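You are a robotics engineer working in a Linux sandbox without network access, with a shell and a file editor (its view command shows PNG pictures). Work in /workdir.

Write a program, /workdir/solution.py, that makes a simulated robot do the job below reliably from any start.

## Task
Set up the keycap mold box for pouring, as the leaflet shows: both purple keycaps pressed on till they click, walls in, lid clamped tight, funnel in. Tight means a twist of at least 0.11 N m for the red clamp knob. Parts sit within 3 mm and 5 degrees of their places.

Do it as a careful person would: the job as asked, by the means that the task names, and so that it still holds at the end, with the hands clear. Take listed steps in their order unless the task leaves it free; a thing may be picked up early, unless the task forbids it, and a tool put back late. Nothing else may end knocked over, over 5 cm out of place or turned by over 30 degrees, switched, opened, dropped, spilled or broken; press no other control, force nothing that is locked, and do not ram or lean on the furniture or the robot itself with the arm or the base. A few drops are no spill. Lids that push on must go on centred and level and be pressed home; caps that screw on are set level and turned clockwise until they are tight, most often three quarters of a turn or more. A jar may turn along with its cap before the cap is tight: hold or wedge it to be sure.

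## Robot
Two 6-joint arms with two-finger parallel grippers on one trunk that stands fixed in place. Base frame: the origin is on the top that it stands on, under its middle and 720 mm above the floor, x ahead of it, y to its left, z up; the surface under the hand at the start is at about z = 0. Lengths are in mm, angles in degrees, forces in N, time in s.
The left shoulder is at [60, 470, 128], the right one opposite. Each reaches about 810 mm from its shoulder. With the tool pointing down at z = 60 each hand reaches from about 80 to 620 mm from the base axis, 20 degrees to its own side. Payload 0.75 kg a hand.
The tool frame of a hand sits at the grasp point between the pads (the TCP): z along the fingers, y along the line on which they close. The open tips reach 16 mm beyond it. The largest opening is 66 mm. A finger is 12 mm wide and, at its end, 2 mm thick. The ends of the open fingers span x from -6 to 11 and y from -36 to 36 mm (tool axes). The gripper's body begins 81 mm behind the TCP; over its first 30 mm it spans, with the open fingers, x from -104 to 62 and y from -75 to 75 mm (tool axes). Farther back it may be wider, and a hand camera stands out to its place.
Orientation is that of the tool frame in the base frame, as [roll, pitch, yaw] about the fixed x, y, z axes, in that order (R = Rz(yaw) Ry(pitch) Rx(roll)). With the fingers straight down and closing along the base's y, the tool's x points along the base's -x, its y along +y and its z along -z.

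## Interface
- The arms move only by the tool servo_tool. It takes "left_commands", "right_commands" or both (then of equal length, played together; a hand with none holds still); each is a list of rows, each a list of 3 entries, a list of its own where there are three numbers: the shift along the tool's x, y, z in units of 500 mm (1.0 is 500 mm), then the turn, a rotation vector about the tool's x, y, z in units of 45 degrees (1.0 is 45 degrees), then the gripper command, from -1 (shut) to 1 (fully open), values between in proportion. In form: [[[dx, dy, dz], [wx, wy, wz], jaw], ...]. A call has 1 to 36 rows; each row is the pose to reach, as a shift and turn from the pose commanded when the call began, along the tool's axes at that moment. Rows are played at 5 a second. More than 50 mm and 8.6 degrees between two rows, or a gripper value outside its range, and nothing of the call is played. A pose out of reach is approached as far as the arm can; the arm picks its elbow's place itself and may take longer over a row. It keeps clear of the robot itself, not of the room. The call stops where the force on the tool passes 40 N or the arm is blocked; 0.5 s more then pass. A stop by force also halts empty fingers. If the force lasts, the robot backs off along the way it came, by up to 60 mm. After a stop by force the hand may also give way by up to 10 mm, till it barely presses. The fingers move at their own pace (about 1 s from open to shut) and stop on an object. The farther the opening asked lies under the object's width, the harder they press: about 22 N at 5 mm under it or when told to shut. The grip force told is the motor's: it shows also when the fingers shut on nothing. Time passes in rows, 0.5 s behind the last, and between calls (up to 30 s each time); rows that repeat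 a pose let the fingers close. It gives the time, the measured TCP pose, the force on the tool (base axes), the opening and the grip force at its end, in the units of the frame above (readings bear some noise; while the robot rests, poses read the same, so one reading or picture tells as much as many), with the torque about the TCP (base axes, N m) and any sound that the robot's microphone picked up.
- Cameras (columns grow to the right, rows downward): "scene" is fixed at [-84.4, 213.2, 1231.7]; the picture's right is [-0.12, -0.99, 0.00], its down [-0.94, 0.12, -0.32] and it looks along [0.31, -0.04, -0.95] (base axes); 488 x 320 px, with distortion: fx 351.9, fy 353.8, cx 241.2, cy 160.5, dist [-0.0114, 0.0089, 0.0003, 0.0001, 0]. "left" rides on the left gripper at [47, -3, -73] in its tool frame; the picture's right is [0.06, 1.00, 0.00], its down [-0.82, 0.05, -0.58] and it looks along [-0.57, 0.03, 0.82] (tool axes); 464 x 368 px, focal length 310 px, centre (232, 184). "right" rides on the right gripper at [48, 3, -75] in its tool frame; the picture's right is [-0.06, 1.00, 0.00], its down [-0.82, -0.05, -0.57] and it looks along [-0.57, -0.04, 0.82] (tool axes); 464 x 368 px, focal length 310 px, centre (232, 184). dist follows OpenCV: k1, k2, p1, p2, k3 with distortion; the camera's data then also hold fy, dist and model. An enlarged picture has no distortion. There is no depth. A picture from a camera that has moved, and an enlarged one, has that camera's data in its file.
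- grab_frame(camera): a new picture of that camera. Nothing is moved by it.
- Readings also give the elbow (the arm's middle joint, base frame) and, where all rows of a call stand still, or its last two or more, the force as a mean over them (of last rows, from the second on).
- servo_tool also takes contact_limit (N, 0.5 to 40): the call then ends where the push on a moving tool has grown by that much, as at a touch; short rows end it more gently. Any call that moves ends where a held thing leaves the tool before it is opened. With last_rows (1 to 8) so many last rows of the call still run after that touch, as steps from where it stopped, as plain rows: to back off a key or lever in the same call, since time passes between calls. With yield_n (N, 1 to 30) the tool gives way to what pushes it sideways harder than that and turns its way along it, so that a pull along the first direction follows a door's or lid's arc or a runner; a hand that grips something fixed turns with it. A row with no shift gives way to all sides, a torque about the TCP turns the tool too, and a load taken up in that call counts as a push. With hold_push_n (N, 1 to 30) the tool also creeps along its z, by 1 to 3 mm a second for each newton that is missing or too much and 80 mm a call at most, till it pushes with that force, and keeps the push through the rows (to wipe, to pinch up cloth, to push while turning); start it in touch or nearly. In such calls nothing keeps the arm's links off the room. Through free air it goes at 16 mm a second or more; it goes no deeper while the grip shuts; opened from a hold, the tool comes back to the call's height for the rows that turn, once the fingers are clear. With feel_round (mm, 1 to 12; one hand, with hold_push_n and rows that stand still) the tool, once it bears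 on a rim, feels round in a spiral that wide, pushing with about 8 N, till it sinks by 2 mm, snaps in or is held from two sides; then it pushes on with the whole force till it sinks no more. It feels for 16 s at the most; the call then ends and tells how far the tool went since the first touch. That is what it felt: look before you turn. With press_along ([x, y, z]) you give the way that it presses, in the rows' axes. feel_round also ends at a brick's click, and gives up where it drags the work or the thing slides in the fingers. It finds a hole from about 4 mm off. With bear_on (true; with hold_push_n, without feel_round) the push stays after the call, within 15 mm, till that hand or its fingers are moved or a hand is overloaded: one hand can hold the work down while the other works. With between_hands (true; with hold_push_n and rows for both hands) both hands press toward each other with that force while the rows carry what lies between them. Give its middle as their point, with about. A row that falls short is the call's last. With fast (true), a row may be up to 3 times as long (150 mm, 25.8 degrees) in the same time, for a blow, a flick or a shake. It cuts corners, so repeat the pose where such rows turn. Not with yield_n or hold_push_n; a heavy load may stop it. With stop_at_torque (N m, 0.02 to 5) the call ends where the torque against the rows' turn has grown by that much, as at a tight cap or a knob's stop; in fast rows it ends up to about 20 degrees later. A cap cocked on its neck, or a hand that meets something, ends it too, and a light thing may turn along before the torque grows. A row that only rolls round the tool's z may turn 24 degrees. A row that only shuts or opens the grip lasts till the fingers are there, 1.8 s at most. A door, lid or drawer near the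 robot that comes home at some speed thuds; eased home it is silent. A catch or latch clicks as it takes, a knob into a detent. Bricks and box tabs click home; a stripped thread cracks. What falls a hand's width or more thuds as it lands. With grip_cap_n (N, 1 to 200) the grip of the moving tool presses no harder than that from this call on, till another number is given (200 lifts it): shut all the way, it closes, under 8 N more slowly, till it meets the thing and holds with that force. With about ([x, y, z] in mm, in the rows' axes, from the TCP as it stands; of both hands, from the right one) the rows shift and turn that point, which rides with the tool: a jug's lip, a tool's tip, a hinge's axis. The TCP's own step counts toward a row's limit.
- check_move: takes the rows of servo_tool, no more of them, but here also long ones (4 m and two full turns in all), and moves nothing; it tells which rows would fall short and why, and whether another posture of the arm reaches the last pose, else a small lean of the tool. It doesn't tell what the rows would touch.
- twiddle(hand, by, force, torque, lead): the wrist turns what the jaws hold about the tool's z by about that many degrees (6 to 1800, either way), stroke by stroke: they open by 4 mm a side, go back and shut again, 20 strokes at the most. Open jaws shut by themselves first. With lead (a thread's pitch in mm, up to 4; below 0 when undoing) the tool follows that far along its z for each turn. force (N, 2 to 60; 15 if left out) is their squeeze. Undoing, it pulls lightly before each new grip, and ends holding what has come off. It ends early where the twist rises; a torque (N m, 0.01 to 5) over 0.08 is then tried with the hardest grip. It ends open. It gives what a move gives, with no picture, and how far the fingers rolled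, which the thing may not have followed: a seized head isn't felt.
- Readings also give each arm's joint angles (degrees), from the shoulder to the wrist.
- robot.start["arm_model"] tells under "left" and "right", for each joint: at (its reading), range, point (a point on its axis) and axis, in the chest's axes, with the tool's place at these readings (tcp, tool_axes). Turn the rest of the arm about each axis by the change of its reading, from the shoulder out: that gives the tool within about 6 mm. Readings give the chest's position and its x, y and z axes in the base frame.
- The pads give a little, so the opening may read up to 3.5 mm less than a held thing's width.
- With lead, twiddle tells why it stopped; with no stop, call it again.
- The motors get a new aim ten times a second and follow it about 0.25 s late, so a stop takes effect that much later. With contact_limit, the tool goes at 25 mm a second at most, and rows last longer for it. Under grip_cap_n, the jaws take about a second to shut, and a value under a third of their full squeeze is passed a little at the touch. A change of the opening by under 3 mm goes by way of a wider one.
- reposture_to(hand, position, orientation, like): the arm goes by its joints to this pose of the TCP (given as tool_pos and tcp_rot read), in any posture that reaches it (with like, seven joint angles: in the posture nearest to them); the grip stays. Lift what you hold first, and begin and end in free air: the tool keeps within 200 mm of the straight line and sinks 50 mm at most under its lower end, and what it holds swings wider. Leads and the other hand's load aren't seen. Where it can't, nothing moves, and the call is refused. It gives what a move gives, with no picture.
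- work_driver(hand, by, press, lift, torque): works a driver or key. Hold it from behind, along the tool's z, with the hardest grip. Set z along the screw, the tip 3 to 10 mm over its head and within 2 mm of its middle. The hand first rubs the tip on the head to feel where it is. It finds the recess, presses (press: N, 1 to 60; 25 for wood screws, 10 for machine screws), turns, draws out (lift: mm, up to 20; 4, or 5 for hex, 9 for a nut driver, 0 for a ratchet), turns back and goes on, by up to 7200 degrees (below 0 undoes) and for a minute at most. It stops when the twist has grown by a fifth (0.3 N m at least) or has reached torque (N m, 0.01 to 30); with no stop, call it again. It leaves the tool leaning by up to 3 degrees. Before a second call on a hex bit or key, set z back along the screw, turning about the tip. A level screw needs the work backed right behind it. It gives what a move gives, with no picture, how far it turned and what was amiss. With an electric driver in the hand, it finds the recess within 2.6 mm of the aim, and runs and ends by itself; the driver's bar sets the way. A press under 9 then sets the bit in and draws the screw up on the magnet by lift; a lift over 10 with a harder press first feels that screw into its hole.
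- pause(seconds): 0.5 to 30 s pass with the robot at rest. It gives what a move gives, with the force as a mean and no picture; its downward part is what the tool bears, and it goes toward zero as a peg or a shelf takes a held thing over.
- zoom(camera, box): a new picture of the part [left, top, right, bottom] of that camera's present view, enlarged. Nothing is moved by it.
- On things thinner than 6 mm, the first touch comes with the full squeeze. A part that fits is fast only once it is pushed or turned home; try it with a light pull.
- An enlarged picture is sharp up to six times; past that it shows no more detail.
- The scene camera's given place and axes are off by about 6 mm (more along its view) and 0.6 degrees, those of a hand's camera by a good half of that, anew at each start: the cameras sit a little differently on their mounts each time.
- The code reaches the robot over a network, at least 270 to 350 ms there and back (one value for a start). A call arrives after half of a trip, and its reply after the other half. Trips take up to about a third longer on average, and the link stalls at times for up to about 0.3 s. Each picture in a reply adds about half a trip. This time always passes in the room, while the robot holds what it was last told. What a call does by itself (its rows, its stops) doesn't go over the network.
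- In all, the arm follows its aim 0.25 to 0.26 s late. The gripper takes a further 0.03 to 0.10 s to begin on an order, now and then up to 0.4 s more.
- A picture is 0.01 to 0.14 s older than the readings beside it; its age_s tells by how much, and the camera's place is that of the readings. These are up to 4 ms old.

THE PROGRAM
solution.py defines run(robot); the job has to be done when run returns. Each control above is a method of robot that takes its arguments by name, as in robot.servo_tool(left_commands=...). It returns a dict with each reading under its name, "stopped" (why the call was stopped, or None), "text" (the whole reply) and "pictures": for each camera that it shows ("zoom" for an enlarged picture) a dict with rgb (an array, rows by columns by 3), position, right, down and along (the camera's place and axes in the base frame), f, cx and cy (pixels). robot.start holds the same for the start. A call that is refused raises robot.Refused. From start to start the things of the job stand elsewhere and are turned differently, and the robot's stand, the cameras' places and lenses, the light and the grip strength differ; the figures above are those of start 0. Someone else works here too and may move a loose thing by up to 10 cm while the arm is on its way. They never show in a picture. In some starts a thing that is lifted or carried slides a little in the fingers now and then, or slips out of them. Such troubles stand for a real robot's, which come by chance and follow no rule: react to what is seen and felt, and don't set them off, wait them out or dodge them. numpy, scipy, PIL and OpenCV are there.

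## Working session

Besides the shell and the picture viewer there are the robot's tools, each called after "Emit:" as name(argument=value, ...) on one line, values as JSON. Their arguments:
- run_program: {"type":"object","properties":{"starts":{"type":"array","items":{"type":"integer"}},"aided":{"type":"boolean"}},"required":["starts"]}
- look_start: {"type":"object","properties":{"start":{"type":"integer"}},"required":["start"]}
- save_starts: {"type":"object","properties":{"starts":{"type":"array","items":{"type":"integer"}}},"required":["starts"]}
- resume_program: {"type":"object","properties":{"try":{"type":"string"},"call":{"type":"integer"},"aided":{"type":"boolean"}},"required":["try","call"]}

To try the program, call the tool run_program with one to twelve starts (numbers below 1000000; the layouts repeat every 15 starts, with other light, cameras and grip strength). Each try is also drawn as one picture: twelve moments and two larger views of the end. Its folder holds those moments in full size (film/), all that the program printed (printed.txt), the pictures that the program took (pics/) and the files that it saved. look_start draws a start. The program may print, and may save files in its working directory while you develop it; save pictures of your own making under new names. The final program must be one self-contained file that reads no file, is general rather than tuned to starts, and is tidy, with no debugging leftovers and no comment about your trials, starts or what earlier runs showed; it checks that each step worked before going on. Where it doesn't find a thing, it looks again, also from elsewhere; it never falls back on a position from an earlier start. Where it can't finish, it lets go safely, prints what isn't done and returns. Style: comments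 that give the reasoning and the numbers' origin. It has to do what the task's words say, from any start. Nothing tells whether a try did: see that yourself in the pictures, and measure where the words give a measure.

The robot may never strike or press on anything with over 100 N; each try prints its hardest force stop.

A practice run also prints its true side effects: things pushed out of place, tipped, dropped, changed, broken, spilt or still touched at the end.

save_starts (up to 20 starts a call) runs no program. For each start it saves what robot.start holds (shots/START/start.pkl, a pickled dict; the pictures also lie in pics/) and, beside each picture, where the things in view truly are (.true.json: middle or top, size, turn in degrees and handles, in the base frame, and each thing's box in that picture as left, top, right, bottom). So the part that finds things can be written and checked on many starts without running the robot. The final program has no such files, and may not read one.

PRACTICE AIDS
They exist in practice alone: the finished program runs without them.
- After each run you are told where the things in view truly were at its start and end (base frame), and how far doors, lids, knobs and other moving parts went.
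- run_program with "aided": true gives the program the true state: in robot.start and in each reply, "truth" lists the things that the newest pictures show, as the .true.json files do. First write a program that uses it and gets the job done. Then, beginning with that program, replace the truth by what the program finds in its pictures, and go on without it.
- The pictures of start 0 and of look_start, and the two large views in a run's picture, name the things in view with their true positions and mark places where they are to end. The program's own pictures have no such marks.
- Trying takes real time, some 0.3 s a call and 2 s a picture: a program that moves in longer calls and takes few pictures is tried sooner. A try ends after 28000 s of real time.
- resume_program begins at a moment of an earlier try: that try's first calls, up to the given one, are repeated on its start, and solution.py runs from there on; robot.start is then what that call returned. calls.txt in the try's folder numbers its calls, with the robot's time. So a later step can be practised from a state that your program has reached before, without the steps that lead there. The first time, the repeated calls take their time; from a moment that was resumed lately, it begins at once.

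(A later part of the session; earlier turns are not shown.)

Emit:
run_program(starts=[6004,6005,6006,6007,6008,6009,6010,6011,6012,6013,6014,6015])

```text
start 6004: the program ran to its end; ended at 1253 s after 745 calls; force stops 0; side effects: none; picture: runs/039_start6004/film.png
truly, at the start (base frame, mm): mold box base middle [307.0, 119.0, 40.0], turned 6.0 degrees; long mold wall middle [335.0, 370.0, 24.0], turned -90.0 degrees; short mold wall middle [335.0, 278.0, 24.0], turned -90.0 degrees; long mold wall middle [280.0, 370.0, 24.0], turned -90.0 degrees; short mold wall middle [280.0, 278.0, 24.0], turned -90.0 degrees; white mold lid middle [315.0, -63.0, 18.0], turned -90.0 degrees; yellow pouring funnel middle [151.0, 148.0, 21.0], turned -165.0 degrees; purple master keycap middle [91.0, 279.0, 8.0], turned -53.0 degrees; red clamp knob middle [167.0, -133.0, 14.0], turned 115.0 degrees; purple master keycap middle [363.0, 225.0, 15.0], turned 83.0 degrees; red clamp knob middle [460.0, 179.0, 7.0], turned -177.0 degrees; folded purple t-shirt middle [321.0, -331.0, 31.0], turned -89.0 degrees; folded purple t-shirt middle [314.0, -326.0, 10.0], turned -91.0 degrees; leaflet middle [549.0, 447.0, 133.0], turned -88.0 degrees; teal t-shirt middle [556.0, -339.0, 28.0]; orange t-shirt middle [308.0, 619.0, 28.0]
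truly, at the end (base frame, mm): mold box base middle [309.0, 120.0, 40.0], turned 4.0 degrees; long mold wall middle [308.0, 143.0, 38.0], turned -176.0 degrees; white mold lid middle [309.0, 119.0, 58.0], turned 4.0 degrees; yellow pouring funnel middle [309.0, 118.0, 70.0], turned -33.0 degrees; red clamp knob middle [241.0, 115.0, 68.0], turned 46.0 degrees; red clamp knob middle [377.0, 125.0, 68.0], turned -43.0 degrees; orange t-shirt middle [308.0, 619.0, 28.0]; folded purple t-shirt middle [321.0, -331.0, 31.0], turned -89.0 degrees; folded purple t-shirt middle [314.0, -326.0, 10.0], turned -91.0 degrees
The mold box is ready for pouring. Its knobs held 0.29 and 0.24 N m, as read.

start 6005: the program ran to its end; ended at 1438 s after 793 calls; force stops 0; side effects: none; picture: runs/039_start6005/film.png
truly, at the start (base frame, mm): mold box base middle [142.0, 171.0, 37.0], turned -98.0 degrees; long mold wall middle [335.0, 370.0, 24.0], turned -90.0 degrees; short mold wall middle [335.0, 278.0, 24.0], turned -90.0 degrees; long mold wall middle [280.0, 370.0, 24.0], turned -90.0 degrees; short mold wall middle [280.0, 278.0, 24.0], turned -90.0 degrees; white mold lid middle [315.0, -62.0, 18.0], turned -90.0 degrees; yellow pouring funnel middle [263.0, 152.0, 28.0], turned -152.0 degrees; purple master keycap middle [178.0, 450.0, 11.0], turned 83.0 degrees; red clamp knob middle [248.0, 262.0, 14.0], turned -68.0 degrees; purple master keycap middle [183.0, 504.0, 8.0], turned 135.0 degrees; red clamp knob middle [396.0, 162.0, 9.0], turned 47.0 degrees; folded purple t-shirt middle [321.0, -331.0, 31.0], turned -89.0 degrees; folded purple t-shirt middle [314.0, -326.0, 10.0], turned -91.0 degrees; teal t-shirt middle [556.0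, -339.0, 28.0]; leaflet middle [540.0, 496.0, 133.0], turned -87.0 degrees; orange t-shirt middle [308.0, 619.0, 28.0]
truly, at the end (base frame, mm): mold box base middle [139.0, 171.0, 37.0], turned -97.0 degrees; long mold wall middle [115.0, 173.0, 32.0], turned 83.0 degrees; white mold lid middle [136.0, 171.0, 54.0], turned -97.0 degrees; yellow pouring funnel middle [134.0, 171.0, 66.0], turned 168.0 degrees; red clamp knob middle [144.0, 238.0, 64.0], turned 167.0 degrees; red clamp knob middle [128.0, 103.0, 65.0], turned 85.0 degrees; orange t-shirt middle [307.0, 618.0, 28.0]; folded purple t-shirt middle [321.0, -331.0, 31.0], turned -89.0 degrees; folded purple t-shirt middle [314.0, -326.0, 10.0], turned -91.0 degrees; leaflet middle [540.0, 496.0, 133.0], turned -87.0 degrees
The mold box is ready for pouring. Its knobs held 0.29 and 0.38 N m, as read.

start 6006: the program ran to its end; ended at 424 s after 199 calls; force stops 0; side effects: none; picture: runs/039_start6006/film.png
truly, at the start (base frame, mm): mold box base middle [107.0, 215.0, 38.0], turned 80.0 degrees; long mold wall middle [288.0, 437.0, 24.0], turned -90.0 degrees; short mold wall middle [289.0, 345.0, 24.0], turned -90.0 degrees; long mold wall middle [233.0, 437.0, 24.0], turned -90.0 degrees; short mold wall middle [234.0, 345.0, 24.0], turned -90.0 degrees; white mold lid middle [269.0, 4.0, 18.0], turned -90.0 degrees; yellow pouring funnel middle [139.0, -122.0, 21.0], turned 113.0 degrees; purple master keycap middle [403.0, 145.0, 8.0], turned 174.0 degrees; red clamp knob middle [309.0, 168.0, 14.0], turned 52.0 degrees; red clamp knob middle [79.0, 40.0, 7.0], turned 134.0 degrees; teal t-shirt middle [506.0, -289.0, 28.0]; folded purple t-shirt middle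 [271.0, -281.0, 31.0], turned -89.0 degrees; leaflet middle [475.0, 590.0, 133.0], turned -90.0 degrees; folded purple t-shirt middle [264.0, -276.0, 10.0], turned -91.0 degrees; orange t-shirt middle [258.0, 669.0, 28.0]; mold box kit board middle [229.0, 207.0, 11.0], turned -90.0 degrees
truly, at the end (base frame, mm): mold box base middle [107.0, 215.0, 38.0], turned 80.0 degrees; long mold wall middle [288.0, 437.0, 24.0], turned -90.0 degrees; short mold wall middle [289.0, 345.0, 24.0], turned -90.0 degrees; long mold wall middle [233.0, 437.0, 24.0], turned -90.0 degrees; short mold wall middle [234.0, 345.0, 24.0], turned -90.0 degrees; white mold lid middle [269.0, 4.0, 18.0], turned -90.0 degrees; yellow pouring funnel middle [139.0, -122.0, 21.0], turned 113.0 degrees; purple master keycap middle [403.0, 145.0, 8.0], turned 174.0 degrees; red clamp knob middle [309.0, 168.0, 14.0], turned 52.0 degrees; red clamp knob middle [79.0, 40.0, 7.0], turned 134.0 degrees; orange t-shirt middle [258.0, 669.0, 28.0]; leaflet middle [475.0, 590.0, 133.0], turned -90.0 degrees; folded purple t-shirt middle [271.0, -281.0, 31.0], turned -89.0 degrees
Trying again, as the left arm's pictures don't agree.
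Trying again, as the left arm's pictures don't agree.
Stopped, as the left arm's pictures don't agree. Not done: keycap in place, keycap in place, long wall in place, long wall in place, short wall in place, short wall in place, lid in place, knob in place, knob in place, knobs tight, funnel in place

start 6007: the program ran to its end; ended at 1303 s after 751 calls; force stops 0; side effects: none; picture: runs/039_start6007/film.png
truly, at the start (base frame, mm): mold box base middle [224.0, 78.0, 39.0], turned 14.0 degrees; long mold wall middle [329.0, 345.0, 24.0], turned -87.0 degrees; short mold wall middle [333.0, 253.0, 24.0], turned -87.0 degrees; long mold wall middle [274.0, 343.0, 24.0], turned -87.0 degrees; short mold wall middle [278.0, 251.0, 24.0], turned -87.0 degrees; white mold lid middle [328.0, -88.0, 18.0], turned -87.0 degrees; yellow pouring funnel middle [209.0, -113.0, 21.0], turned -179.0 degrees; purple master keycap middle [275.0, 412.0, 15.0], turned 20.0 degrees; red clamp knob middle [235.0, 216.0, 14.0], turned -177.0 degrees; purple master keycap middle [301.0, 457.0, 8.0], turned -30.0 degrees; red clamp knob middle [363.0, 54.0, 14.0], turned -26.0 degrees; mold box kit board middle [279.0, 113.0, 11.0], turned -87.0 degrees; leaflet middle [553.0, 437.0, 133.0], turned -84.0 degrees; orange t-shirt middle [308.0, 618.0, 28.0]; folded purple t-shirt middle [320.0, -331.0, 31.0], turned -89.0 degrees; folded purple t-shirt middle [314.0, -326.0, 10.0], turned -91.0 degrees
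truly, at the end (base frame, mm): mold box base middle [220.0, 80.0, 39.0], turned 14.0 degrees; long mold wall middle [214.0, 103.0, 37.0], turned -166.0 degrees; white mold lid middle [219.0, 80.0, 57.0], turned 15.0 degrees; yellow pouring funnel middle [219.0, 80.0, 69.0], turned 52.0 degrees; purple master keycap middle [235.0, 84.0, 32.0], turned -76.0 degrees; red clamp knob middle [153.0, 63.0, 65.0], turned 57.0 degrees; red clamp knob middle [285.0, 97.0, 68.0], turned -55.0 degrees; orange t-shirt middle [308.0, 618.0, 28.0]; folded purple t-shirt middle [320.0, -331.0, 31.0], turned -89.0 degrees; folded purple t-shirt middle [314.0, -326.0, 10.0], turned -91.0 degrees
Trying again, as the knob isn't where it was.
The mold box is ready for pouring. Its knobs held 0.47 and 0.27 N m, as read.

start 6008: the program ran to its end; ended at 1455 s after 814 calls; force stops 0; side effects: none; picture: runs/039_start6008/film.png
truly, at the start (base frame, mm): mold box base middle [160.0, 141.0, 38.0], turned 170.0 degrees; long mold wall middle [335.0, 370.0, 24.0], turned -90.0 degrees; short mold wall middle [335.0, 278.0, 24.0], turned -90.0 degrees; long mold wall middle [280.0, 370.0, 24.0], turned -90.0 degrees; short mold wall middle [280.0, 278.0, 24.0], turned -90.0 degrees; white mold lid middle [315.0, -62.0, 18.0], turned -90.0 degrees; yellow pouring funnel middle [378.0, 145.0, 28.0], turned 22.0 degrees; purple master keycap middle [232.0, 264.0, 15.0], turned -76.0 degrees; red clamp knob middle [169.0, -24.0, 14.0], turned 85.0 degrees; red clamp knob middle [206.0, -183.0, 7.0], turned -28.0 degrees; folded purple t-shirt middle [321.0, -331.0, 31.0], turned -89.0 degrees; folded purple t-shirt middle [314.0, -326.0, 10.0], turned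 -91.0 degrees; teal t-shirt middle [556.0, -339.0, 28.0]; leaflet middle [528.0, 534.0, 133.0], turned -91.0 degrees; mold box kit board middle [275.0, 140.0, 11.0], turned -90.0 degrees; orange t-shirt middle [308.0, 619.0, 28.0]
truly, at the end (base frame, mm): mold box base middle [172.0, 142.0, 38.0], turned 152.0 degrees; long mold wall middle [161.0, 121.0, 36.0], turned -28.0 degrees; white mold lid middle [171.0, 141.0, 56.0], turned -28.0 degrees; yellow pouring funnel middle [171.0, 140.0, 68.0], turned 134.0 degrees; red clamp knob middle [111.0, 174.0, 63.0], turned 35.0 degrees; purple master keycap middle [186.0, 135.0, 32.0], turned -118.0 degrees; red clamp knob middle [231.0, 110.0, 69.0], turned 121.0 degrees; orange t-shirt middle [308.0, 619.0, 28.0]; leaflet middle [528.0, 534.0, 133.0], turned -91.0 degrees; folded purple t-shirt middle [321.0, -331.0, 31.0], turned -89.0 degrees; folded purple t-shirt middle [314.0, -326.0, 10.0], turned -91.0 degrees
Trying again, as the keycap isn't where it was.
The mold box is ready for pouring. Its knobs held 0.24 and 0.38 N m, as read.

start 6009: the program ran to its end; ended at 1421 s after 797 calls; force stops 0; side effects: none; picture: runs/039_start6009/film.png
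truly, at the start (base frame, mm): mold box base middle [284.0, 123.0, 40.0], turned -91.0 degrees; long mold wall middle [349.0, 352.0, 24.0], turned -91.0 degrees; short mold wall middle [347.0, 260.0, 24.0], turned -91.0 degrees; long mold wall middle [294.0, 353.0, 24.0], turned -91.0 degrees; short mold wall middle [292.0, 261.0, 24.0], turned -91.0 degrees; white mold lid middle [320.0, -80.0, 18.0], turned -91.0 degrees; yellow pouring funnel middle [200.0, 57.0, 28.0], turned 6.0 degrees; purple master keycap middle [358.0, 58.0, 15.0], turned -162.0 degrees; red clamp knob middle [117.0, 24.0, 7.0], turned -51.0 degrees; purple master keycap middle [396.0, 413.0, 15.0], turned 155.0 degrees; red clamp knob middle [263.0, -65.0, 14.0], turned 24.0 degrees; folded purple t-shirt middle [321.0, -331.0, 31.0], turned -89.0 degrees; folded purple t-shirt middle [314.0, -326.0, 10.0], turned -91.0 degrees; teal t-shirt middle [556.0, -339.0, 28.0]; leaflet middle [537.0, 526.0, 133.0], turned -87.0 degrees; mold box kit board middle [284.0, 123.0, 11.0], turned -91.0 degrees
truly, at the end (base frame, mm): mold box base middle [283.0, 120.0, 40.0], turned -91.0 degrees; long mold wall middle [259.0, 120.0, 38.0], turned 89.0 degrees; white mold lid middle [282.0, 119.0, 58.0], turned 89.0 degrees; yellow pouring funnel middle [283.0, 119.0, 70.0], turned -17.0 degrees; red clamp knob middle [282.0, 52.0, 68.0], turned -115.0 degrees; purple master keycap middle [283.0, 105.0, 33.0], turned -1.0 degrees; red clamp knob middle [284.0, 188.0, 67.0], turned -124.0 degrees; orange t-shirt middle [308.0, 619.0, 28.0]; folded purple t-shirt middle [321.0, -331.0, 31.0], turned -89.0 degrees; leaflet middle [537.0, 526.0, 133.0], turned -87.0 degrees; folded purple t-shirt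 middle [314.0, -326.0, 10.0], turned -91.0 degrees
Trying again, as the long wall doesn't lie as it seemed.
The mold box is ready for pouring. Its knobs held 0.36 and 0.25 N m, as read.

start 6010: the program ran to its end; ended at 1541 s after 883 calls; force stops 0; side effects: none; picture: runs/039_start6010/film.png
truly, at the start (base frame, mm): mold box base middle [159.0, 1.0, 38.0], turned -5.0 degrees; long mold wall middle [335.0, 370.0, 24.0], turned -90.0 degrees; short mold wall middle [335.0, 278.0, 24.0], turned -90.0 degrees; long mold wall middle [280.0, 370.0, 24.0], turned -90.0 degrees; short mold wall middle [280.0, 278.0, 24.0], turned -90.0 degrees; white mold lid middle [315.0, -63.0, 18.0], turned -90.0 degrees; yellow pouring funnel middle [382.0, 160.0, 28.0], turned -169.0 degrees; purple master keycap middle [180.0, 174.0, 15.0], turned 155.0 degrees; red clamp knob middle [127.0, -127.0, 7.0], turned -75.0 degrees; purple master keycap middle [67.0, 277.0, 8.0], turned 180.0 degrees; red clamp knob middle [242.0, -179.0, 7.0], turned 166.0 degrees; mold box kit board middle [275.0, 140.0, 11.0], turned -90.0 degrees; leaflet middle [559.0, 438.0, 133.0], turned -84.0 degrees; folded purple t-shirt middle [320.0, -331.0, 31.0], turned -89.0 degrees; folded purple t-shirt middle [314.0, -326.0, 10.0], turned -91.0 degrees; orange t-shirt middle [308.0, 618.0, 28.0]
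truly, at the end (base frame, mm): mold box base middle [179.0, -1.0, 38.0], turned -9.0 degrees; long mold wall middle [176.0, -24.0, 36.0], turned 171.0 degrees; white mold lid middle [180.0, 0.0, 56.0], turned 171.0 degrees; yellow pouring funnel middle [179.0, -1.0, 68.0], turned 155.0 degrees; red clamp knob middle [246.0, -11.0, 68.0], turned 102.0 degrees; red clamp knob middle [112.0, 10.0, 64.0], turned 121.0 degrees; orange t-shirt middle [308.0, 618.0, 28.0]; folded purple t-shirt middle [320.0, -331.0, 31.0], turned -89.0 degrees; folded purple t-shirt middle [314.0, -326.0, 10.0], turned -91.0 degrees
The mold box is ready for pouring. Its knobs held 0.22 and 0.22 N m, as read.

start 6011: the program ran to its end; ended at 1560 s after 867 calls; force stops 0; side effects: none; picture: runs/039_start6011/film.png
truly, at the start (base frame, mm): mold box base middle [139.0, 234.0, 37.0], turned -104.0 degrees; long mold wall middle [353.0, 236.0, 24.0], turned -91.0 degrees; short mold wall middle [351.0, 144.0, 24.0], turned -91.0 degrees; long mold wall middle [298.0, 237.0, 24.0], turned -91.0 degrees; short mold wall middle [296.0, 145.0, 24.0], turned -91.0 degrees; white mold lid middle [326.0, -196.0, 18.0], turned -91.0 degrees; yellow pouring funnel middle [154.0, -190.0, 21.0], turned -96.0 degrees; purple master keycap middle [341.0, 344.0, 8.0], turned 152.0 degrees; red clamp knob middle [222.0, 93.0, 14.0], turned 141.0 degrees; purple master keycap middle [219.0, -10.0, 15.0], turned 4.0 degrees; red clamp knob middle [358.0, 64.0, 14.0], turned 99.0 degrees; folded purple t-shirt middle [321.0, -431.0, 31.0], turned -89.0 degrees; folded purple t-shirt middle [314.0, -426.0, 10.0], turned -91.0 degrees; teal t-shirt middle [556.0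, -439.0, 28.0]; leaflet middle [525.0, 440.0, 133.0], turned -90.0 degrees; orange t-shirt middle [308.0, 519.0, 28.0]
truly, at the end (base frame, mm): mold box base middle [140.0, 232.0, 37.0], turned -110.0 degrees; long mold wall middle [162.0, 223.0, 35.0], turned -110.0 degrees; white mold lid middle [138.0, 231.0, 54.0], turned 70.0 degrees; yellow pouring funnel middle [138.0, 230.0, 66.0], turned -132.0 degrees; red clamp knob middle [162.0, 295.0, 67.0], turned -53.0 degrees; red clamp knob middle [116.0, 167.0, 62.0], turned 123.0 degrees; orange t-shirt middle [308.0, 519.0, 28.0]; folded purple t-shirt middle [321.0, -431.0, 31.0], turned -89.0 degrees; folded purple t-shirt middle [314.0, -426.0, 10.0], turned -91.0 degrees; leaflet middle [525.0, 440.0, 133.0], turned -90.0 degrees
Trying again, as the left arm was stopped on its way (stopped in row 17 (left hand): the held thing left the tool; the commanded pose is now the measured one).
The mold box is ready for pouring. Its knobs held 0.38 and 0.22 N m, as read.

start 6012: the program ran to its end; ended at 1441 s after 817 calls; force stops 0; side effects: none; picture: runs/039_start6012/film.png
truly, at the start (base frame, mm): mold box base middle [194.0, 27.0, 39.0], turned -15.0 degrees; long mold wall middle [343.0, 273.0, 24.0], turned -92.0 degrees; short mold wall middle [339.0, 181.0, 24.0], turned -92.0 degrees; long mold wall middle [288.0, 275.0, 24.0], turned -92.0 degrees; short mold wall middle [284.0, 183.0, 24.0], turned -92.0 degrees; white mold lid middle [305.0, -159.0, 18.0], turned -92.0 degrees; yellow pouring funnel middle [127.0, -108.0, 14.0], turned 28.0 degrees; purple master keycap middle [355.0, 127.0, 15.0], turned 65.0 degrees; red clamp knob middle [379.0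, 49.0, 14.0], turned 11.0 degrees; purple master keycap middle [310.0, -30.0, 15.0], turned 45.0 degrees; red clamp knob middle [214.0, -78.0, 14.0], turned -101.0 degrees; mold box kit board middle [273.0, 45.0, 11.0], turned -92.0 degrees; leaflet middle [541.0, 407.0, 133.0], turned -88.0 degrees; folded purple t-shirt middle [320.0, -431.0, 31.0], turned -89.0 degrees; folded purple t-shirt middle [314.0, -426.0, 10.0], turned -91.0 degrees; orange t-shirt middle [308.0, 518.0, 28.0]
truly, at the end (base frame, mm): mold box base middle [187.0, 28.0, 39.0], turned -20.0 degrees; long mold wall middle [195.0, 50.0, 37.0], turned 160.0 degrees; long mold wall middle [179.0, 6.0, 36.0], turned -20.0 degrees; white mold lid middle [186.0, 28.0, 57.0], turned -21.0 degrees; yellow pouring funnel middle [186.0, 29.0, 69.0], turned -6.0 degrees; red clamp knob middle [250.0, 5.0, 68.0], turned 45.0 degrees; red clamp knob middle [122.0, 52.0, 65.0], turned -51.0 degrees; orange t-shirt middle [308.0, 518.0, 28.0]; folded purple t-shirt middle [320.0, -431.0, 31.0], turned -89.0 degrees; folded purple t-shirt middle [314.0, -426.0, 10.0], turned -91.0 degrees
The mold box is ready for pouring. Its knobs held 0.25 and 0.21 N m, as read.

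start 6013: the program ran to its end; ended at 1573 s after 903 calls; force stops 0; side effects: none; picture: runs/039_start6013/film.png
truly, at the start (base frame, mm): mold box base middle [148.0, 136.0, 37.0], turned -85.0 degrees; long mold wall middle [335.0, 370.0, 24.0], turned -90.0 degrees; short mold wall middle [335.0, 278.0, 24.0], turned -90.0 degrees; long mold wall middle [280.0, 370.0, 24.0], turned -90.0 degrees; short mold wall middle [280.0, 278.0, 24.0], turned -90.0 degrees; white mold lid middle [315.0, -63.0, 18.0], turned -90.0 degrees; yellow pouring funnel middle [130.0, -7.0, 21.0], turned 4.0 degrees; purple master keycap middle [366.0, 479.0, 8.0], turned 112.0 degrees; red clamp knob middle [367.0, 200.0, 14.0], turned 127.0 degrees; purple master keycap middle [189.0, 426.0, 15.0], turned 163.0 degrees; red clamp knob middle [226.0, -95.0, 14.0], turned -149.0 degrees; folded purple t-shirt middle [321.0, -331.0, 31.0], turned -89.0 degrees; folded purple t-shirt middle [314.0, -326.0, 10.0], turned -91.0 degrees; teal t-shirt middle [556.0, -339.0, 28.0]; leaflet middle [526.0, 558.0, 133.0], turned -88.0 degrees; mold box kit board middle [275.0, 140.0, 11.0], turned -90.0 degrees
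truly, at the end (base frame, mm): mold box base middle [146.0, 126.0, 37.0], turned -94.0 degrees; long mold wall middle [169.0, 124.0, 37.0], turned -94.0 degrees; long mold wall middle [122.0, 128.0, 32.0], turned -94.0 degrees; white mold lid middle [143.0, 126.0, 55.0], turned -94.0 degrees; yellow pouring funnel middle [142.0, 125.0, 67.0], turned 125.0 degrees; red clamp knob middle [148.0, 194.0, 65.0], turned 85.0 degrees; red clamp knob middle [138.0, 59.0, 65.0], turned 154.0 degrees; orange t-shirt middle [308.0, 619.0, 28.0]; leaflet middle [526.0, 558.0, 133.0], turned -88.0 degrees; folded purple t-shirt middle [321.0, -331.0, 31.0], turned -89.0 degrees; folded purple t-shirt middle [314.0, -326.0, 10.0], turned -91.0 degrees
Trying again, as the mold has been moved.
Trying again, as the mold has been moved.
Trying again, as the mold has been moved.
The mold box is ready for pouring. Its knobs held 0.36 and 0.27 N m, as read.

start 6014: the program ran to its end; ended at 1326 s after 753 calls; force stops 0; side effects: none; picture: runs/039_start6014/film.png
truly, at the start (base frame, mm): mold box base middle [230.0, 199.0, 40.0], turned -90.0 degrees; long mold wall middle [289.0, 429.0, 24.0], turned -90.0 degrees; short mold wall middle [290.0, 337.0, 24.0], turned -90.0 degrees; long mold wall middle [234.0, 429.0, 24.0], turned -90.0 degrees; short mold wall middle [235.0, 337.0, 24.0], turned -90.0 degrees; white mold lid middle [271.0, -4.0, 18.0], turned -90.0 degrees; yellow pouring funnel middle [131.0, 210.0, 28.0], turned 74.0 degrees; purple master keycap middle [417.0, 223.0, 8.0], turned 178.0 degrees; red clamp knob middle [67.0, 104.0, 7.0], turned -48.0 degrees; purple master keycap middle [201.0, 504.0, 12.0], turned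 19.0 degrees; red clamp knob middle [340.0, -25.0, 14.0], turned -13.0 degrees; teal t-shirt middle [506.0, -289.0, 28.0]; folded purple t-shirt middle [271.0, -281.0, 31.0], turned -89.0 degrees; folded purple t-shirt middle [264.0, -276.0, 10.0], turned -91.0 degrees; leaflet middle [477.0, 592.0, 133.0], turned -88.0 degrees; orange t-shirt middle [258.0, 669.0, 28.0]
truly, at the end (base frame, mm): mold box base middle [232.0, 200.0, 40.0], turned -89.0 degrees; long mold wall middle [208.0, 199.0, 38.0], turned 91.0 degrees; white mold lid middle [231.0, 201.0, 58.0], turned -89.0 degrees; yellow pouring funnel middle [232.0, 201.0, 70.0], turned 176.0 degrees; purple master keycap middle [232.0, 185.0, 33.0], turned 2.0 degrees; red clamp knob middle [230.0, 268.0, 68.0], turned 75.0 degrees; red clamp knob middle [233.0, 132.0, 68.0], turned 16.0 degrees; orange t-shirt middle [258.0, 669.0, 28.0]; leaflet middle [477.0, 592.0, 133.0], turned -88.0 degrees; folded purple t-shirt middle [271.0, -281.0, 31.0], turned -89.0 degrees
Trying again, as the keycap isn't where it was.
The mold box is ready for pouring. Its knobs held 0.34 and 0.23 N m, as read.

start 6015: the program ran to its end; ended at 1448 s after 824 calls; force stops 0; side effects: none; picture: runs/039_start6015/film.png
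truly, at the start (base frame, mm): mold box base middle [189.0, 39.0, 40.0], turned 103.0 degrees; long mold wall middle [328.0, 364.0, 24.0], turned -90.0 degrees; short mold wall middle [328.0, 272.0, 24.0], turned -90.0 degrees; long mold wall middle [273.0, 364.0, 24.0], turned -90.0 degrees; short mold wall middle [273.0, 272.0, 24.0], turned -90.0 degrees; white mold lid middle [309.0, -69.0, 18.0], turned -90.0 degrees; yellow pouring funnel middle [233.0, -150.0, 28.0], turned -22.0 degrees; purple master keycap middle [399.0, 240.0, 8.0], turned -17.0 degrees; red clamp knob middle [357.0, 109.0, 14.0], turned -110.0 degrees; purple master keycap middle [348.0, 203.0, 15.0], turned -97.0 degrees; red clamp knob middle [150.0, 225.0, 11.0], turned 136.0 degrees; folded purple t-shirt middle [321.0, -331.0, 31.0], turned -89.0 degrees; folded purple t-shirt middle [314.0, -326.0, 10.0], turned -91.0 degrees; teal t-shirt middle [556.0, -339.0, 28.0]; mold box kit board middle [268.0, 134.0, 11.0], turned -90.0 degrees; leaflet middle [534.0, 548.0, 133.0], turned -85.0 degrees
truly, at the end (base frame, mm): mold box base middle [185.0, 36.0, 40.0], turned 103.0 degrees; long mold wall middle [162.0, 31.0, 38.0], turned -77.0 degrees; white mold lid middle [186.0, 36.0, 58.0], turned -77.0 degrees; yellow pouring funnel middle [186.0, 36.0, 70.0], turned 14.0 degrees; purple master keycap middle [189.0, 21.0, 33.0], turned -77.0 degrees; red clamp knob middle [170.0, 102.0, 68.0], turned -39.0 degrees; red clamp knob middle [201.0, -30.0, 67.0], turned 108.0 degrees; orange t-shirt middle [308.0, 619.0, 28.0]; folded purple t-shirt middle [321.0, -331.0, 31.0], turned -89.0 degrees; leaflet middle [534.0, 548.0, 133.0], turned -85.0 degrees; folded purple t-shirt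 middle [314.0, -326.0, 10.0], turned -91.0 degrees
The mold box is ready for pouring. Its knobs held 0.22 and 0.49 N m, as read.
```

```bash
cd /workdir; cat runs/039_start6006/printed.txt; ls runs/039_start6006/pics | grep -c png; grep -n "pictures don't agree" -B62 -A25 dev/p*.py | head -200
```

```text
Trying again, as the left arm's pictures don't agree.
Trying again, as the left arm's pictures don't agree.
Stopped, as the left arm's pictures don't agree. Not done: keycap in place, keycap in place, long wall in place, long wall in place, short wall in place, short wall in place, lid in place, knob in place, knob in place, knobs tight, funnel in place
141
dev/p7_bench.py-356-    # ---------------------------------------------------------------- calibrating
dev/p7_bench.py-357-
dev/p7_bench.py-358-    def sightings(self, arm, gauges):
dev/p7_bench.py-359-        """See the gauges in postures that differ as much as they can: six of the handier one, two of the other."""
dev/p7_bench.py-360-        rounds = [(thing, max((self.viewpoints(arm, thing.middle, distance) for distance in (215, 290)),
dev/p7_bench.py-361-                              key=lambda poses: min(len(poses), 24))) for thing in gauges]
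dev/p7_bench.py-362-        for (thing, poses), count in zip(sorted(rounds, key=lambda one: -min(len(one[1]), 24)), (6, 2)):
dev/p7_bench.py-363-            if not poses:
dev/p7_bench.py-364-                continue
dev/p7_bench.py-365-            joints = np.array([arm.solve(T) for T in poses]) * [1, 1, 1, 2, 2, 0.5]
dev/p7_bench.py-366-            chosen = far_apart(joints, np.argmin(np.abs(joints[:, 3]) + np.abs(joints[:, 5])), count)
dev/p7_bench.py-367-            for number, index in enumerate(chosen[:1] + sorted(chosen[1:], key=lambda i: joints[i, 5])):
dev/p7_bench.py-368-                self.travel(arm, poses[index])
dev/p7_bench.py-369-                picture = arm.look_at(thing.corners, 70 if number < 2 else 12)
dev/p7_bench.py-370-                found = fit(thing.shape, track(thing.shape, thing.pose, picture).pose, picture, 2)
dev/p7_bench.py-371-                note("  view", arm.side, thing is self.mold, round(found.score, 2), found.count, d6(found.pose, thing.pose))
dev/p7_bench.py-372-                show(picture, [(thing.shape, found.pose)], "gauge")
dev/p7_bench.py-373-                if found.score > 0.62:
dev/p7_bench.py-374-                    # No picture is trusted to better than 0.3 mm and 0.2 degrees.
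dev/p7_bench.py-375-                    spread = np.linalg.inv(found.weight) + np.diag(np.r_[[0.3] * 3, np.radians([0.2] * 3)] ** 2)
dev/p7_bench.py-376-                    thing.pose = found.pose
dev/p7_bench.py-377-                    yield Sighting(arm, thing, arm.joints, inv(arm.pose) @ found.pose,
dev/p7_bench.py-378-                                   np.linalg.cholesky(np.linalg.inv(spread)).T)
dev/p7_bench.py-379-
dev/p7_bench.py-380-    def solve_offsets(self, sightings):
dev/p7_bench.py-381-        """Find the joints' offsets with which all sightings show each gauge at one place, resting where it should.
dev/p7_bench.py-382-
dev/p7_bench.py-383-        Gives how far each sighting is off, as a multiple of what is to be expected.
dev/p7_bench.py-384-        """
dev/p7_bench.py-385-        usual = np.array([0.8, 0.6, 0.6, 1.0, 1.0, 3.0])      # degrees, from the task's 2 to 6 at the fingers
dev/p7_bench.py-386-        guesses = {one.thing: one.thing.pose for one in sightings}
dev/p7_bench.py-387-        levels = [RAIL_TOP if self.on_rails(thing) else T[2, 3] - self.height(thing) for thing, T in guesses.items()]
dev/p7_bench.py-388-
dev/p7_bench.py-389-        def misses(x):
dev/p7_bench.py-390-            x = x.reshape(-1, 6)
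dev/p7_bench.py-391-            for arm, offsets in zip(self.arms, x):
dev/p7_bench.py-392-                arm.offsets = offsets.copy()
dev/p7_bench.py-393-            for (thing, T), step in zip(guesses.items(), x[2:]):
dev/p7_bench.py-394-                thing.pose = nudge(T, step * [1, 1, 1, 0.01, 0.01, 0.01])
dev/p7_bench.py-395-            return np.concatenate([root @ difference(arm.chain.forward(q + arm.offsets) @ seen, thing.pose)
dev/p7_bench.py-396-                                   for arm, thing, q, seen, root in sightings] + list(x[:2] / usual)
dev/p7_bench.py-397-                                  + [[(thing.pose[2, 3] - level) / 0.7 for thing, level in zip(guesses, levels)]])
dev/p7_bench.py-398-
dev/p7_bench.py-399-        start = np.concatenate([arm.offsets for arm in self.arms] + [np.zeros(6 * len(guesses))])
dev/p7_bench.py-400-        left = misses(least_squares(misses, start).x)[:6 * len(sightings)]
dev/p7_bench.py-401-        return np.sqrt(np.mean(left.reshape(-1, 6) ** 2, axis=1))
dev/p7_bench.py-402-
dev/p7_bench.py-403-    def calibrate(self):
dev/p7_bench.py-404-        """Find the errors of both arms and of the scene camera from pictures of the mold and the lid."""
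dev/p7_bench.py-405-        gauges = [self.mold] + [thing for thing in self.loose if thing.kind is LID]
dev/p7_bench.py-406-        surveyed = {thing: thing.pose for thing in self.things(self.trunk)}
dev/p7_bench.py-407-        sightings = []
dev/p7_bench.py-408-        for arm in reversed(self.arms):
dev/p7_bench.py-409-            self.use(arm)
dev/p7_bench.py-410-            for sighting in self.sightings(arm, gauges):
dev/p7_bench.py-411-                sightings.append(sighting)
dev/p7_bench.py-412-                self.solve_offsets(sightings)
dev/p7_bench.py-413-            # A wrong fit, or a gauge that someone has moved, stands out from the rest.
dev/p7_bench.py-414-            while sightings and (misfits := self.solve_offsets(sightings)).max() > 3.5:
dev/p7_bench.py-415-                note("  dropped", misfits)
dev/p7_bench.py-416-                del sightings[misfits.argmax()]
dev/p7_bench.py-417-            if sum(one.arm is arm for one in sightings) < 4:
dev/p7_bench.py:418:                raise Trouble(f"the {arm.side} arm's pictures don't agree")
dev/p7_bench.py-419-            # The gauges' shift tells the scene camera's error for all things, unless they have been moved.
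dev/p7_bench.py-420-            seen = {one.thing for one in sightings}
dev/p7_bench.py-421-            errors = [error for thing in seen if norm(error := (thing.pose - surveyed[thing])[:2, 3]) < 28]
dev/p7_bench.py-422-            self.scene_error = shift(*np.mean(errors or [(0, 0)], axis=0))
dev/p7_bench.py-423-            for thing, T in surveyed.items():
dev/p7_bench.py-424-                thing.pose = thing.anchor = thing.pose if thing in seen else self.scene_error @ T
dev/p7_bench.py-425-            note("calibrated", arm.side, misfits, [a.offsets for a in self.arms], [(t.pose[:3, 3], round(tilt(t.pose), 1)) for t in gauges], errors)
dev/p7_bench.py-426-
dev/p7_bench.py-427-    def get_ready(self):
dev/p7_bench.py-428-        """Calibrate the cameras and the arms, and find the things."""
dev/p7_bench.py-429-        self.scene_error = np.eye(4)
dev/p7_bench.py-430-        for arm in self.arms:
dev/p7_bench.py-431-            arm.offsets = np.zeros(6)
dev/p7_bench.py-432-            # The black fingers don't show against something dark; the arm is then moved to bare table.
dev/p7_bench.py-433-            if not arm.find_mount(arm.look()):
dev/p7_bench.py-434-                note("mount doubtful", arm.side)
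dev/p7_bench.py-435-                self.park(arm)
dev/p7_bench.py-436-                arm.find_mount(arm.look())
dev/p7_bench.py-437-        self.survey()
dev/p7_bench.py-438-        self.calibrate()
```

View /workdir/runs/039_start6006/film.png

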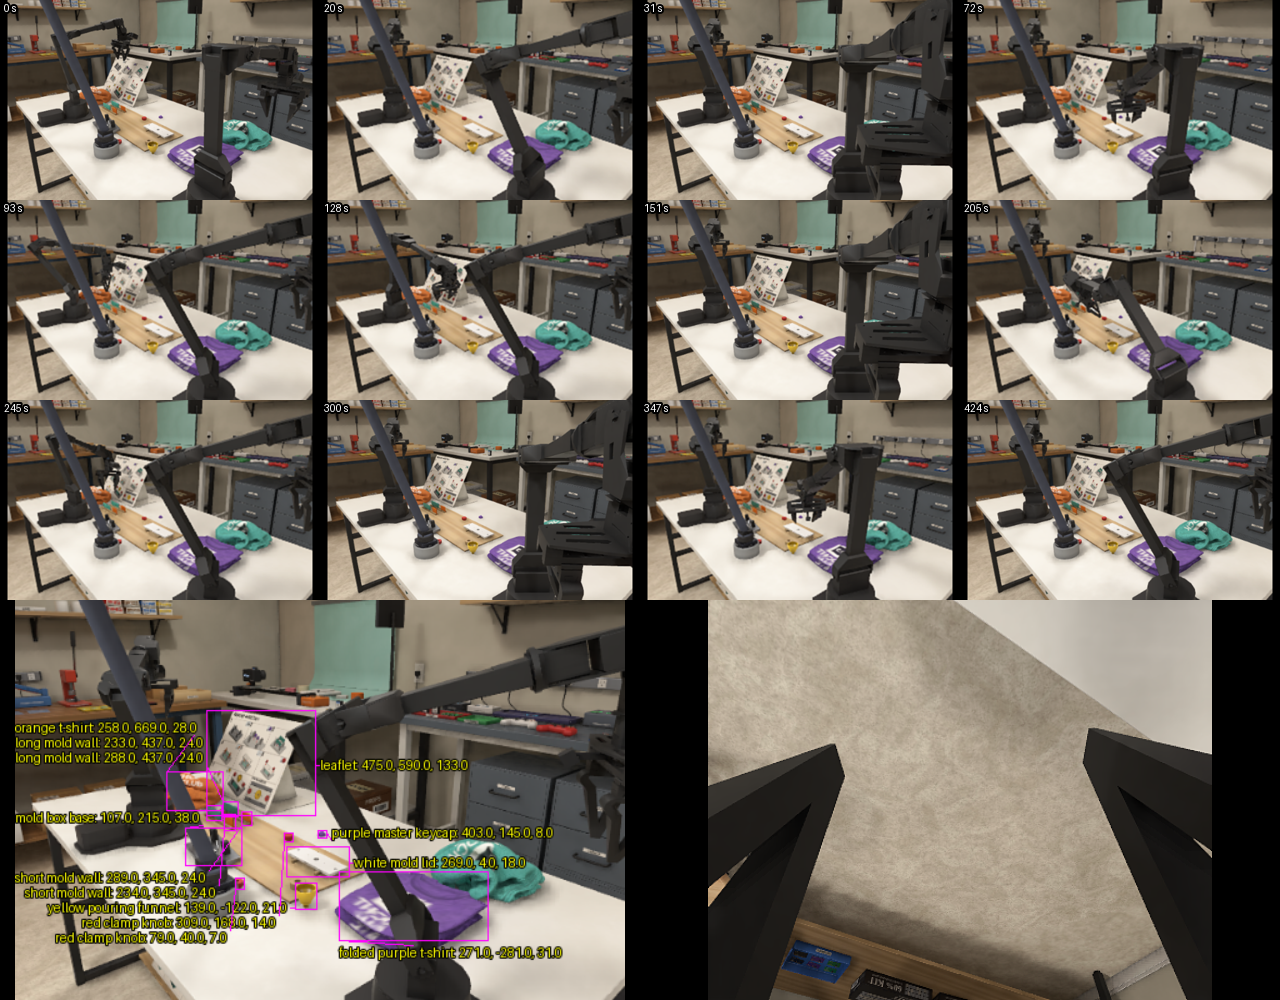

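```bash
cd /workdir; ls runs/039_start6006/pics | grep png | head -52 | tr '\n' ' '; cat dev/psheet.py; python3 dev/psheet.py 039_start6006 0 75; head -75 runs/039_start6006/calls.txt | cut -c1-110; ls runs/039_start6006; cat runs/039_start6006/pics/$(ls runs/039_start6006/pics | grep left.json | sed -n 3p)
```

```text
000_left.png 000_right.png 000_scene.png 001_left.png 002_right.png 006_scene.png 007_zoom.png 008_zoom.png 009_zoom.png 010_zoom.png 011_zoom.png 012_zoom.png 013_zoom.png 014_zoom.png 015_zoom.png 019_scene.png 020_zoom.png 021_zoom.png 022_zoom.png 023_zoom.png 024_zoom.png 025_zoom.png 026_zoom.png 027_zoom.png 028_zoom.png 031_scene.png 032_zoom.png 033_zoom.png 034_zoom.png 035_zoom.png 036_zoom.png 037_zoom.png 038_zoom.png 039_zoom.png 040_zoom.png 045_right.png 048_zoom.png 050_zoom.png 053_zoom.png 055_zoom.png 058_zoom.png 063_zoom.png 067_left.png 070_zoom.png 073_zoom.png 075_zoom.png 078_zoom.png 081_left.png 083_zoom.png 084_left.png 085_right.png 089_scene.png import sys,glob,cv2,numpy as np,os
run,lo,hi=sys.argv[1],int(sys.argv[2]),int(sys.argv[3])
ims=[]
for f in sorted(glob.glob(f'/workdir/runs/{run}/pics/*.png'),key=lambda f:int(os.path.basename(f).split('_')[0])):
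    n=int(os.path.basename(f).split('_')[0]); im=cv2.imread(f)
    if lo<=n<=hi and abs(im.shape[1]/im.shape[0]-464/368)<.05:
        im=cv2.resize(im,(371,294)); cv2.putText(im,os.path.basename(f),(4,20),0,.6,(0,0,255),2); ims.append(im)
ims=ims[:16]
while len(ims)%4: ims.append(0*ims[0])
cv2.imwrite('/workdir/pics/sheet.png',np.vstack([np.hstack(ims[i:i+4]) for i in range(0,len(ims),4)]))
1 0.3 s grab_frame
2 1.0 s grab_frame
3 4.1 s servo_tool
4 7.2 s servo_tool
5 7.6 s grab_frame
6 8.1 s zoom
7 8.7 s zoom
8 9.3 s zoom
9 9.8 s zoom
10 10.4 s zoom
11 10.9 s zoom
12 11.5 s zoom
13 12.1 s zoom
14 12.6 s zoom
15 19.7 s servo_tool
16 20.1 s grab_frame
17 20.6 s zoom
18 21.1 s zoom
19 21.7 s zoom
20 22.2 s zoom
21 22.7 s zoom
22 23.3 s zoom
23 23.8 s zoom
24 24.5 s zoom
25 25.1 s zoom
26 30.2 s servo_tool
27 30.6 s grab_frame
28 31.1 s zoom
29 31.7 s zoom
30 32.2 s zoom
31 32.8 s zoom
32 33.4 s zoom
33 33.9 s zoom
34 34.6 s zoom
35 35.1 s zoom
36 35.9 s zoom
37 53.0 s servo_tool
38 56.4 s servo_tool
39 56.8 s grab_frame
40 62.6 s servo_tool
41 62.9 s zoom
42 67.1 s servo_tool
43 67.5 s zoom
44 71.7 s servo_tool
45 72.0 s zoom
46 75.9 s servo_tool
47 76.3 s zoom
48 79.4 s servo_tool
49 79.7 s zoom
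50 88.3 s servo_tool
51 89.4 s servo_tool
52 93.0 s servo_tool
53 93.4 s zoom
54 100.9 s servo_tool
55 101.2 s grab_frame
56 107.3 s servo_tool
57 107.6 s zoom
58 117.4 s servo_tool
59 117.7 s zoom
60 122.5 s servo_tool
61 122.9 s zoom
62 128.1 s servo_tool
63 128.5 s zoom
64 136.0 s servo_tool
65 136.4 s grab_frame
66 139.7 s servo_tool
67 140.2 s zoom
68 141.1 s grab_frame
69 141.7 s grab_frame
70 147.8 s servo_tool
71 151.1 s servo_tool
72 151.5 s grab_frame
73 152.0 s zoom
74 152.6 s zoom
75 153.1 s zoom
calls.txt
film
film.png
pics
printed.txt
solution.py
{"position": [382.9, 339.9, 183.9], "right": [-0.027, -0.9766, -0.2132], "down": [-0.548, -0.164, 0.8203], "along": [-0.836, 0.139, -0.5308], "f": 310.3, "cx": 232.0, "cy": 184.0, "age_s": 0.034}
```

View /workdir/pics/sheet.png

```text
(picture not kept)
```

```bash
cd /workdir/dev; grep -n "def find_mount" -A48 p*.py | cut -d- -f3- ; grep -n "^def track" -A50 p*.py | cut -d- -f3-; grep -n "def look_at" -A32 p*.py | cut -d- -f3-;  grep -n "    def look(" -A22 p*.py | cut -d- -f3-
```

```text
p6_arm.py:182:    def find_mount(self, picture):
        """Find where the camera truly sits on the hand, from a picture of the open fingers. Tells whether surely."""
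        picture.camera, picture.blockers = self.given_mount, []
        starts = [shift(*(self.given_mount[:3, 2] * depth + EY * across))
                  for depth in (-10, 0, 10) for across in (-3, 3)]
        best = best_of(fit(hand_shape(OPEN), start, picture, 6, (6, 6, 10, 1, 1, 1)) for start in starts)
        self.mount = inv(best.pose) @ self.given_mount
        note("mount", self.side, round(best.score, 2), d6(self.mount, self.given_mount))
        return best.score > 0.8
p4b_find.py:54:def track(shape, T, picture, others=()):
    """Find the mold or the lid near a pose, or as far from it as someone may have moved it.

    Slid along its length, either still scores up to 0.7 by its long edges, so only a high score ends the search.
    """
    best = fit(shape, T, picture, 7, (8, 8, 8, 5, 5, 6), others=others)
    for enough, span, turns, step in ((0.9, 30, range(-12, 13, 4), 3), (0.75, 130, range(-90, 90, 5), 5)):
        if best.score < enough:
            best = best_of([best, search(shape, picture, T, (span, span), turns, step, others)])
    return best


def on_ray(kind, attitude, picture, pixel, level):
    """The pose of a part that rests in this attitude at a level, with its middle seen at a pixel."""
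    T = kind.resting(attitude, level * EZ)
    return shift(*picture.on_level(pixel, apply(T, kind.middle)[2])[:2]) @ T


def match_blob(kind, picture, blob, level, others):
    """The fit of a part to a blob of its colour, scored by its edges and by how well it covers the blob."""
    rows, columns = np.nonzero(blob)
    size = int(kind.radius * picture.scale(picture.on_level((columns[0], rows[0]), level)))
    left, top, right, bottom = window = np.clip(
        [columns.min() - size, rows.min() - size, columns.max() + size, rows.max() + size], 0, np.tile(picture.size, 2))
    free = ~picture.silhouette(picture.blockers, window)
    blob = blob[top:bottom, left:right].astype(np.uint8)
    blob = cv2.morphologyEx(blob, cv2.MORPH_CLOSE, np.ones((1 + size // 2,) * 2)) > 0

    def covered(T):
        return picture.silhouette([(kind.shape, T)], window) & free

    def centre(mask):
        return np.argwhere(mask).sum(0)[::-1] / max(mask.sum(), 1) + (left, top)

    def overlap(T):
        """Most parts stand upright, so other poses count a little less."""
        mask = covered(T)
        return (mask & blob).sum() / (mask | blob).sum() * np.interp(tilt(T), (8, 50), (1.0, 0.9))

    def centred(attitude):
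        first = on_ray(kind, attitude, picture, centre(blob), level)
        return on_ray(kind, attitude, picture, 2 * centre(blob) - centre(covered(first)), level)

    starts = []
    resting = [kind.attitudes(rest, 15) for rest in kind.rests]
    # On the board's edge a small part leans by 20 to 30 degrees.
    leaning = [attitude @ turn(apply(turn(EZ, way), EX), 24) for attitude in resting[0] for way in range(0, 360, 45)]
    for attitudes in resting + [leaning]:
        starts += sorted(((overlap(T), T) for T in map(centred, attitudes)), key=lambda start: -start[0])[:4]
    most = max(share for share, _ in starts)
    fits = [fit(kind.shape, T, picture, 0.15 * kind.radius + 1.5, (10, 10, 4, 8, 8, 15), kind.paint, others)
p6_arm.py:174:    def look_at(self, points, margin=20):
        """A picture enlarged so far that these points just fill it, four times at the most."""
        pixels = np.clip(self.frame.project(apply(inv(self.pose @ self.mount), points)), 0, self.frame.size)
        low, high = pixels.min(0) - margin, pixels.max(0) + margin
        half = self.frame.size * np.clip(np.max((high - low) / self.frame.size), 0.25, 1) / 2
        middle = np.clip((low + high) / 2, half, self.frame.size - half)
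        return self.look(np.r_[middle - half, middle + half] if half[0] < 0.45 * self.frame.size[0] else None)

    def find_mount(self, picture):
        """Find where the camera truly sits on the hand, from a picture of the open fingers. Tells whether surely."""
        picture.camera, picture.blockers = self.given_mount, []
        starts = [shift(*(self.given_mount[:3, 2] * depth + EY * across))
                  for depth in (-10, 0, 10) for across in (-3, 3)]
        best = best_of(fit(hand_shape(OPEN), start, picture, 6, (6, 6, 10, 1, 1, 1)) for start in starts)
        self.mount = inv(best.pose) @ self.given_mount
        note("mount", self.side, round(best.score, 2), d6(self.mount, self.given_mount))
        return best.score > 0.8

p9_job.py:394:    def look_at_knob(self, knob):
        """Bring a hand over a knob and look at it. Gives the arm and the rolls of the wrist that it may take."""
        T = self.over_knob(knob)
        arm, rolls = max(((arm, self.roll_range(arm, T)) for arm in self.arms),
                         key=lambda way: len(way[1]) + min(way[0].room(T), 10) - apart(way[0].pose, T)[0] / 40)
        if not rolls:
            raise Trouble("there is no room for a hand at the knob")
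        # The camera looks along the tool's -x, and should have the rest of the mold in view.
        view = max((arm.rolled(T, roll) for roll in rolls), key=lambda P: P[:3, 0] @ (T[:3, 3] - self.mold.middle))
        self.use(arm)
        arm.jaw = OPEN
        self.travel(arm, drawn_back(view))
        height = self.height_in_place(KNOB, KNOB.places[knob], arm.look())
        note("  knob", knob, arm.side, rolls[0], rolls[-1], height, self.turned)
        if height is None or apart(T, self.over_knob(knob))[0] > 20:
            self.seek_mold()
            raise Trouble("the knob wasn't where it had been")
        if height > max(THREAD - self.turned[knob] / 360, 0) + 3:      # it has not followed the fingers
            self.turned[knob] = 360 * max(THREAD - height, 0)
        return arm, rolls

    def carry_mold(self, knob, way):
        """Move the mold about this way, by a knob that is on its thread. It is lifted over the board's edge."""
        def gap(step):
            T = shift(z=BOARD_TOP + 2) @ flat(step @ self.mold.pose)
            return min(3, *(min(other.shape.distance(apply(inv(other.pose) @ T, self.mold.shape.corners)),
                                self.mold.shape.distance(apply(inv(T), other.corners)))
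                            for other in self.things(self.mold)))

        arm, rolls = self.look_at_knob(knob)
        step = max((shift(*apply(turn(EZ, aside), way)) for aside in (0, 20, -20, 40, -40)), key=gap)
        note("  carrying the mold", step[:3, 3], gap(step))
        self.grip_knob(arm, knob, np.clip(arm.joints[5], rolls[0], rolls[-1]), 0)
p6_arm.py:162:    def look(self, box=None):
        """A picture from the hand's camera, or an enlarged one of a part of its view."""
        if box is None:
            data = self.robot.grab_frame(camera=self.side)["pictures"][self.side]
        else:
            data = self.robot.zoom(camera=self.side, box=[float(v) for v in box])["pictures"]["zoom"]
        # The picture carries the camera's place by the readings, so these are fresh as well.
        self.joints = self.chain.inverse(given_camera(data) @ inv(self.given_mount))
        picture = Picture(data, self.pose @ self.mount, self.gains)
        picture.arm, picture.blockers = self, [(hand_shape(round(min(self.opening, OPEN))), self.pose)]
        return picture

    def look_at(self, points, margin=20):
        """A picture enlarged so far that these points just fill it, four times at the most."""
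        pixels = np.clip(self.frame.project(apply(inv(self.pose @ self.mount), points)), 0, self.frame.size)
        low, high = pixels.min(0) - margin, pixels.max(0) + margin
        half = self.frame.size * np.clip(np.max((high - low) / self.frame.size), 0.25, 1) / 2
        middle = np.clip((low + high) / 2, half, self.frame.size - half)
        return self.look(np.r_[middle - half, middle + half] if half[0] < 0.45 * self.frame.size[0] else None)

    def find_mount(self, picture):
        """Find where the camera truly sits on the hand, from a picture of the open fingers. Tells whether surely."""
        picture.camera, picture.blockers = self.given_mount, []
```

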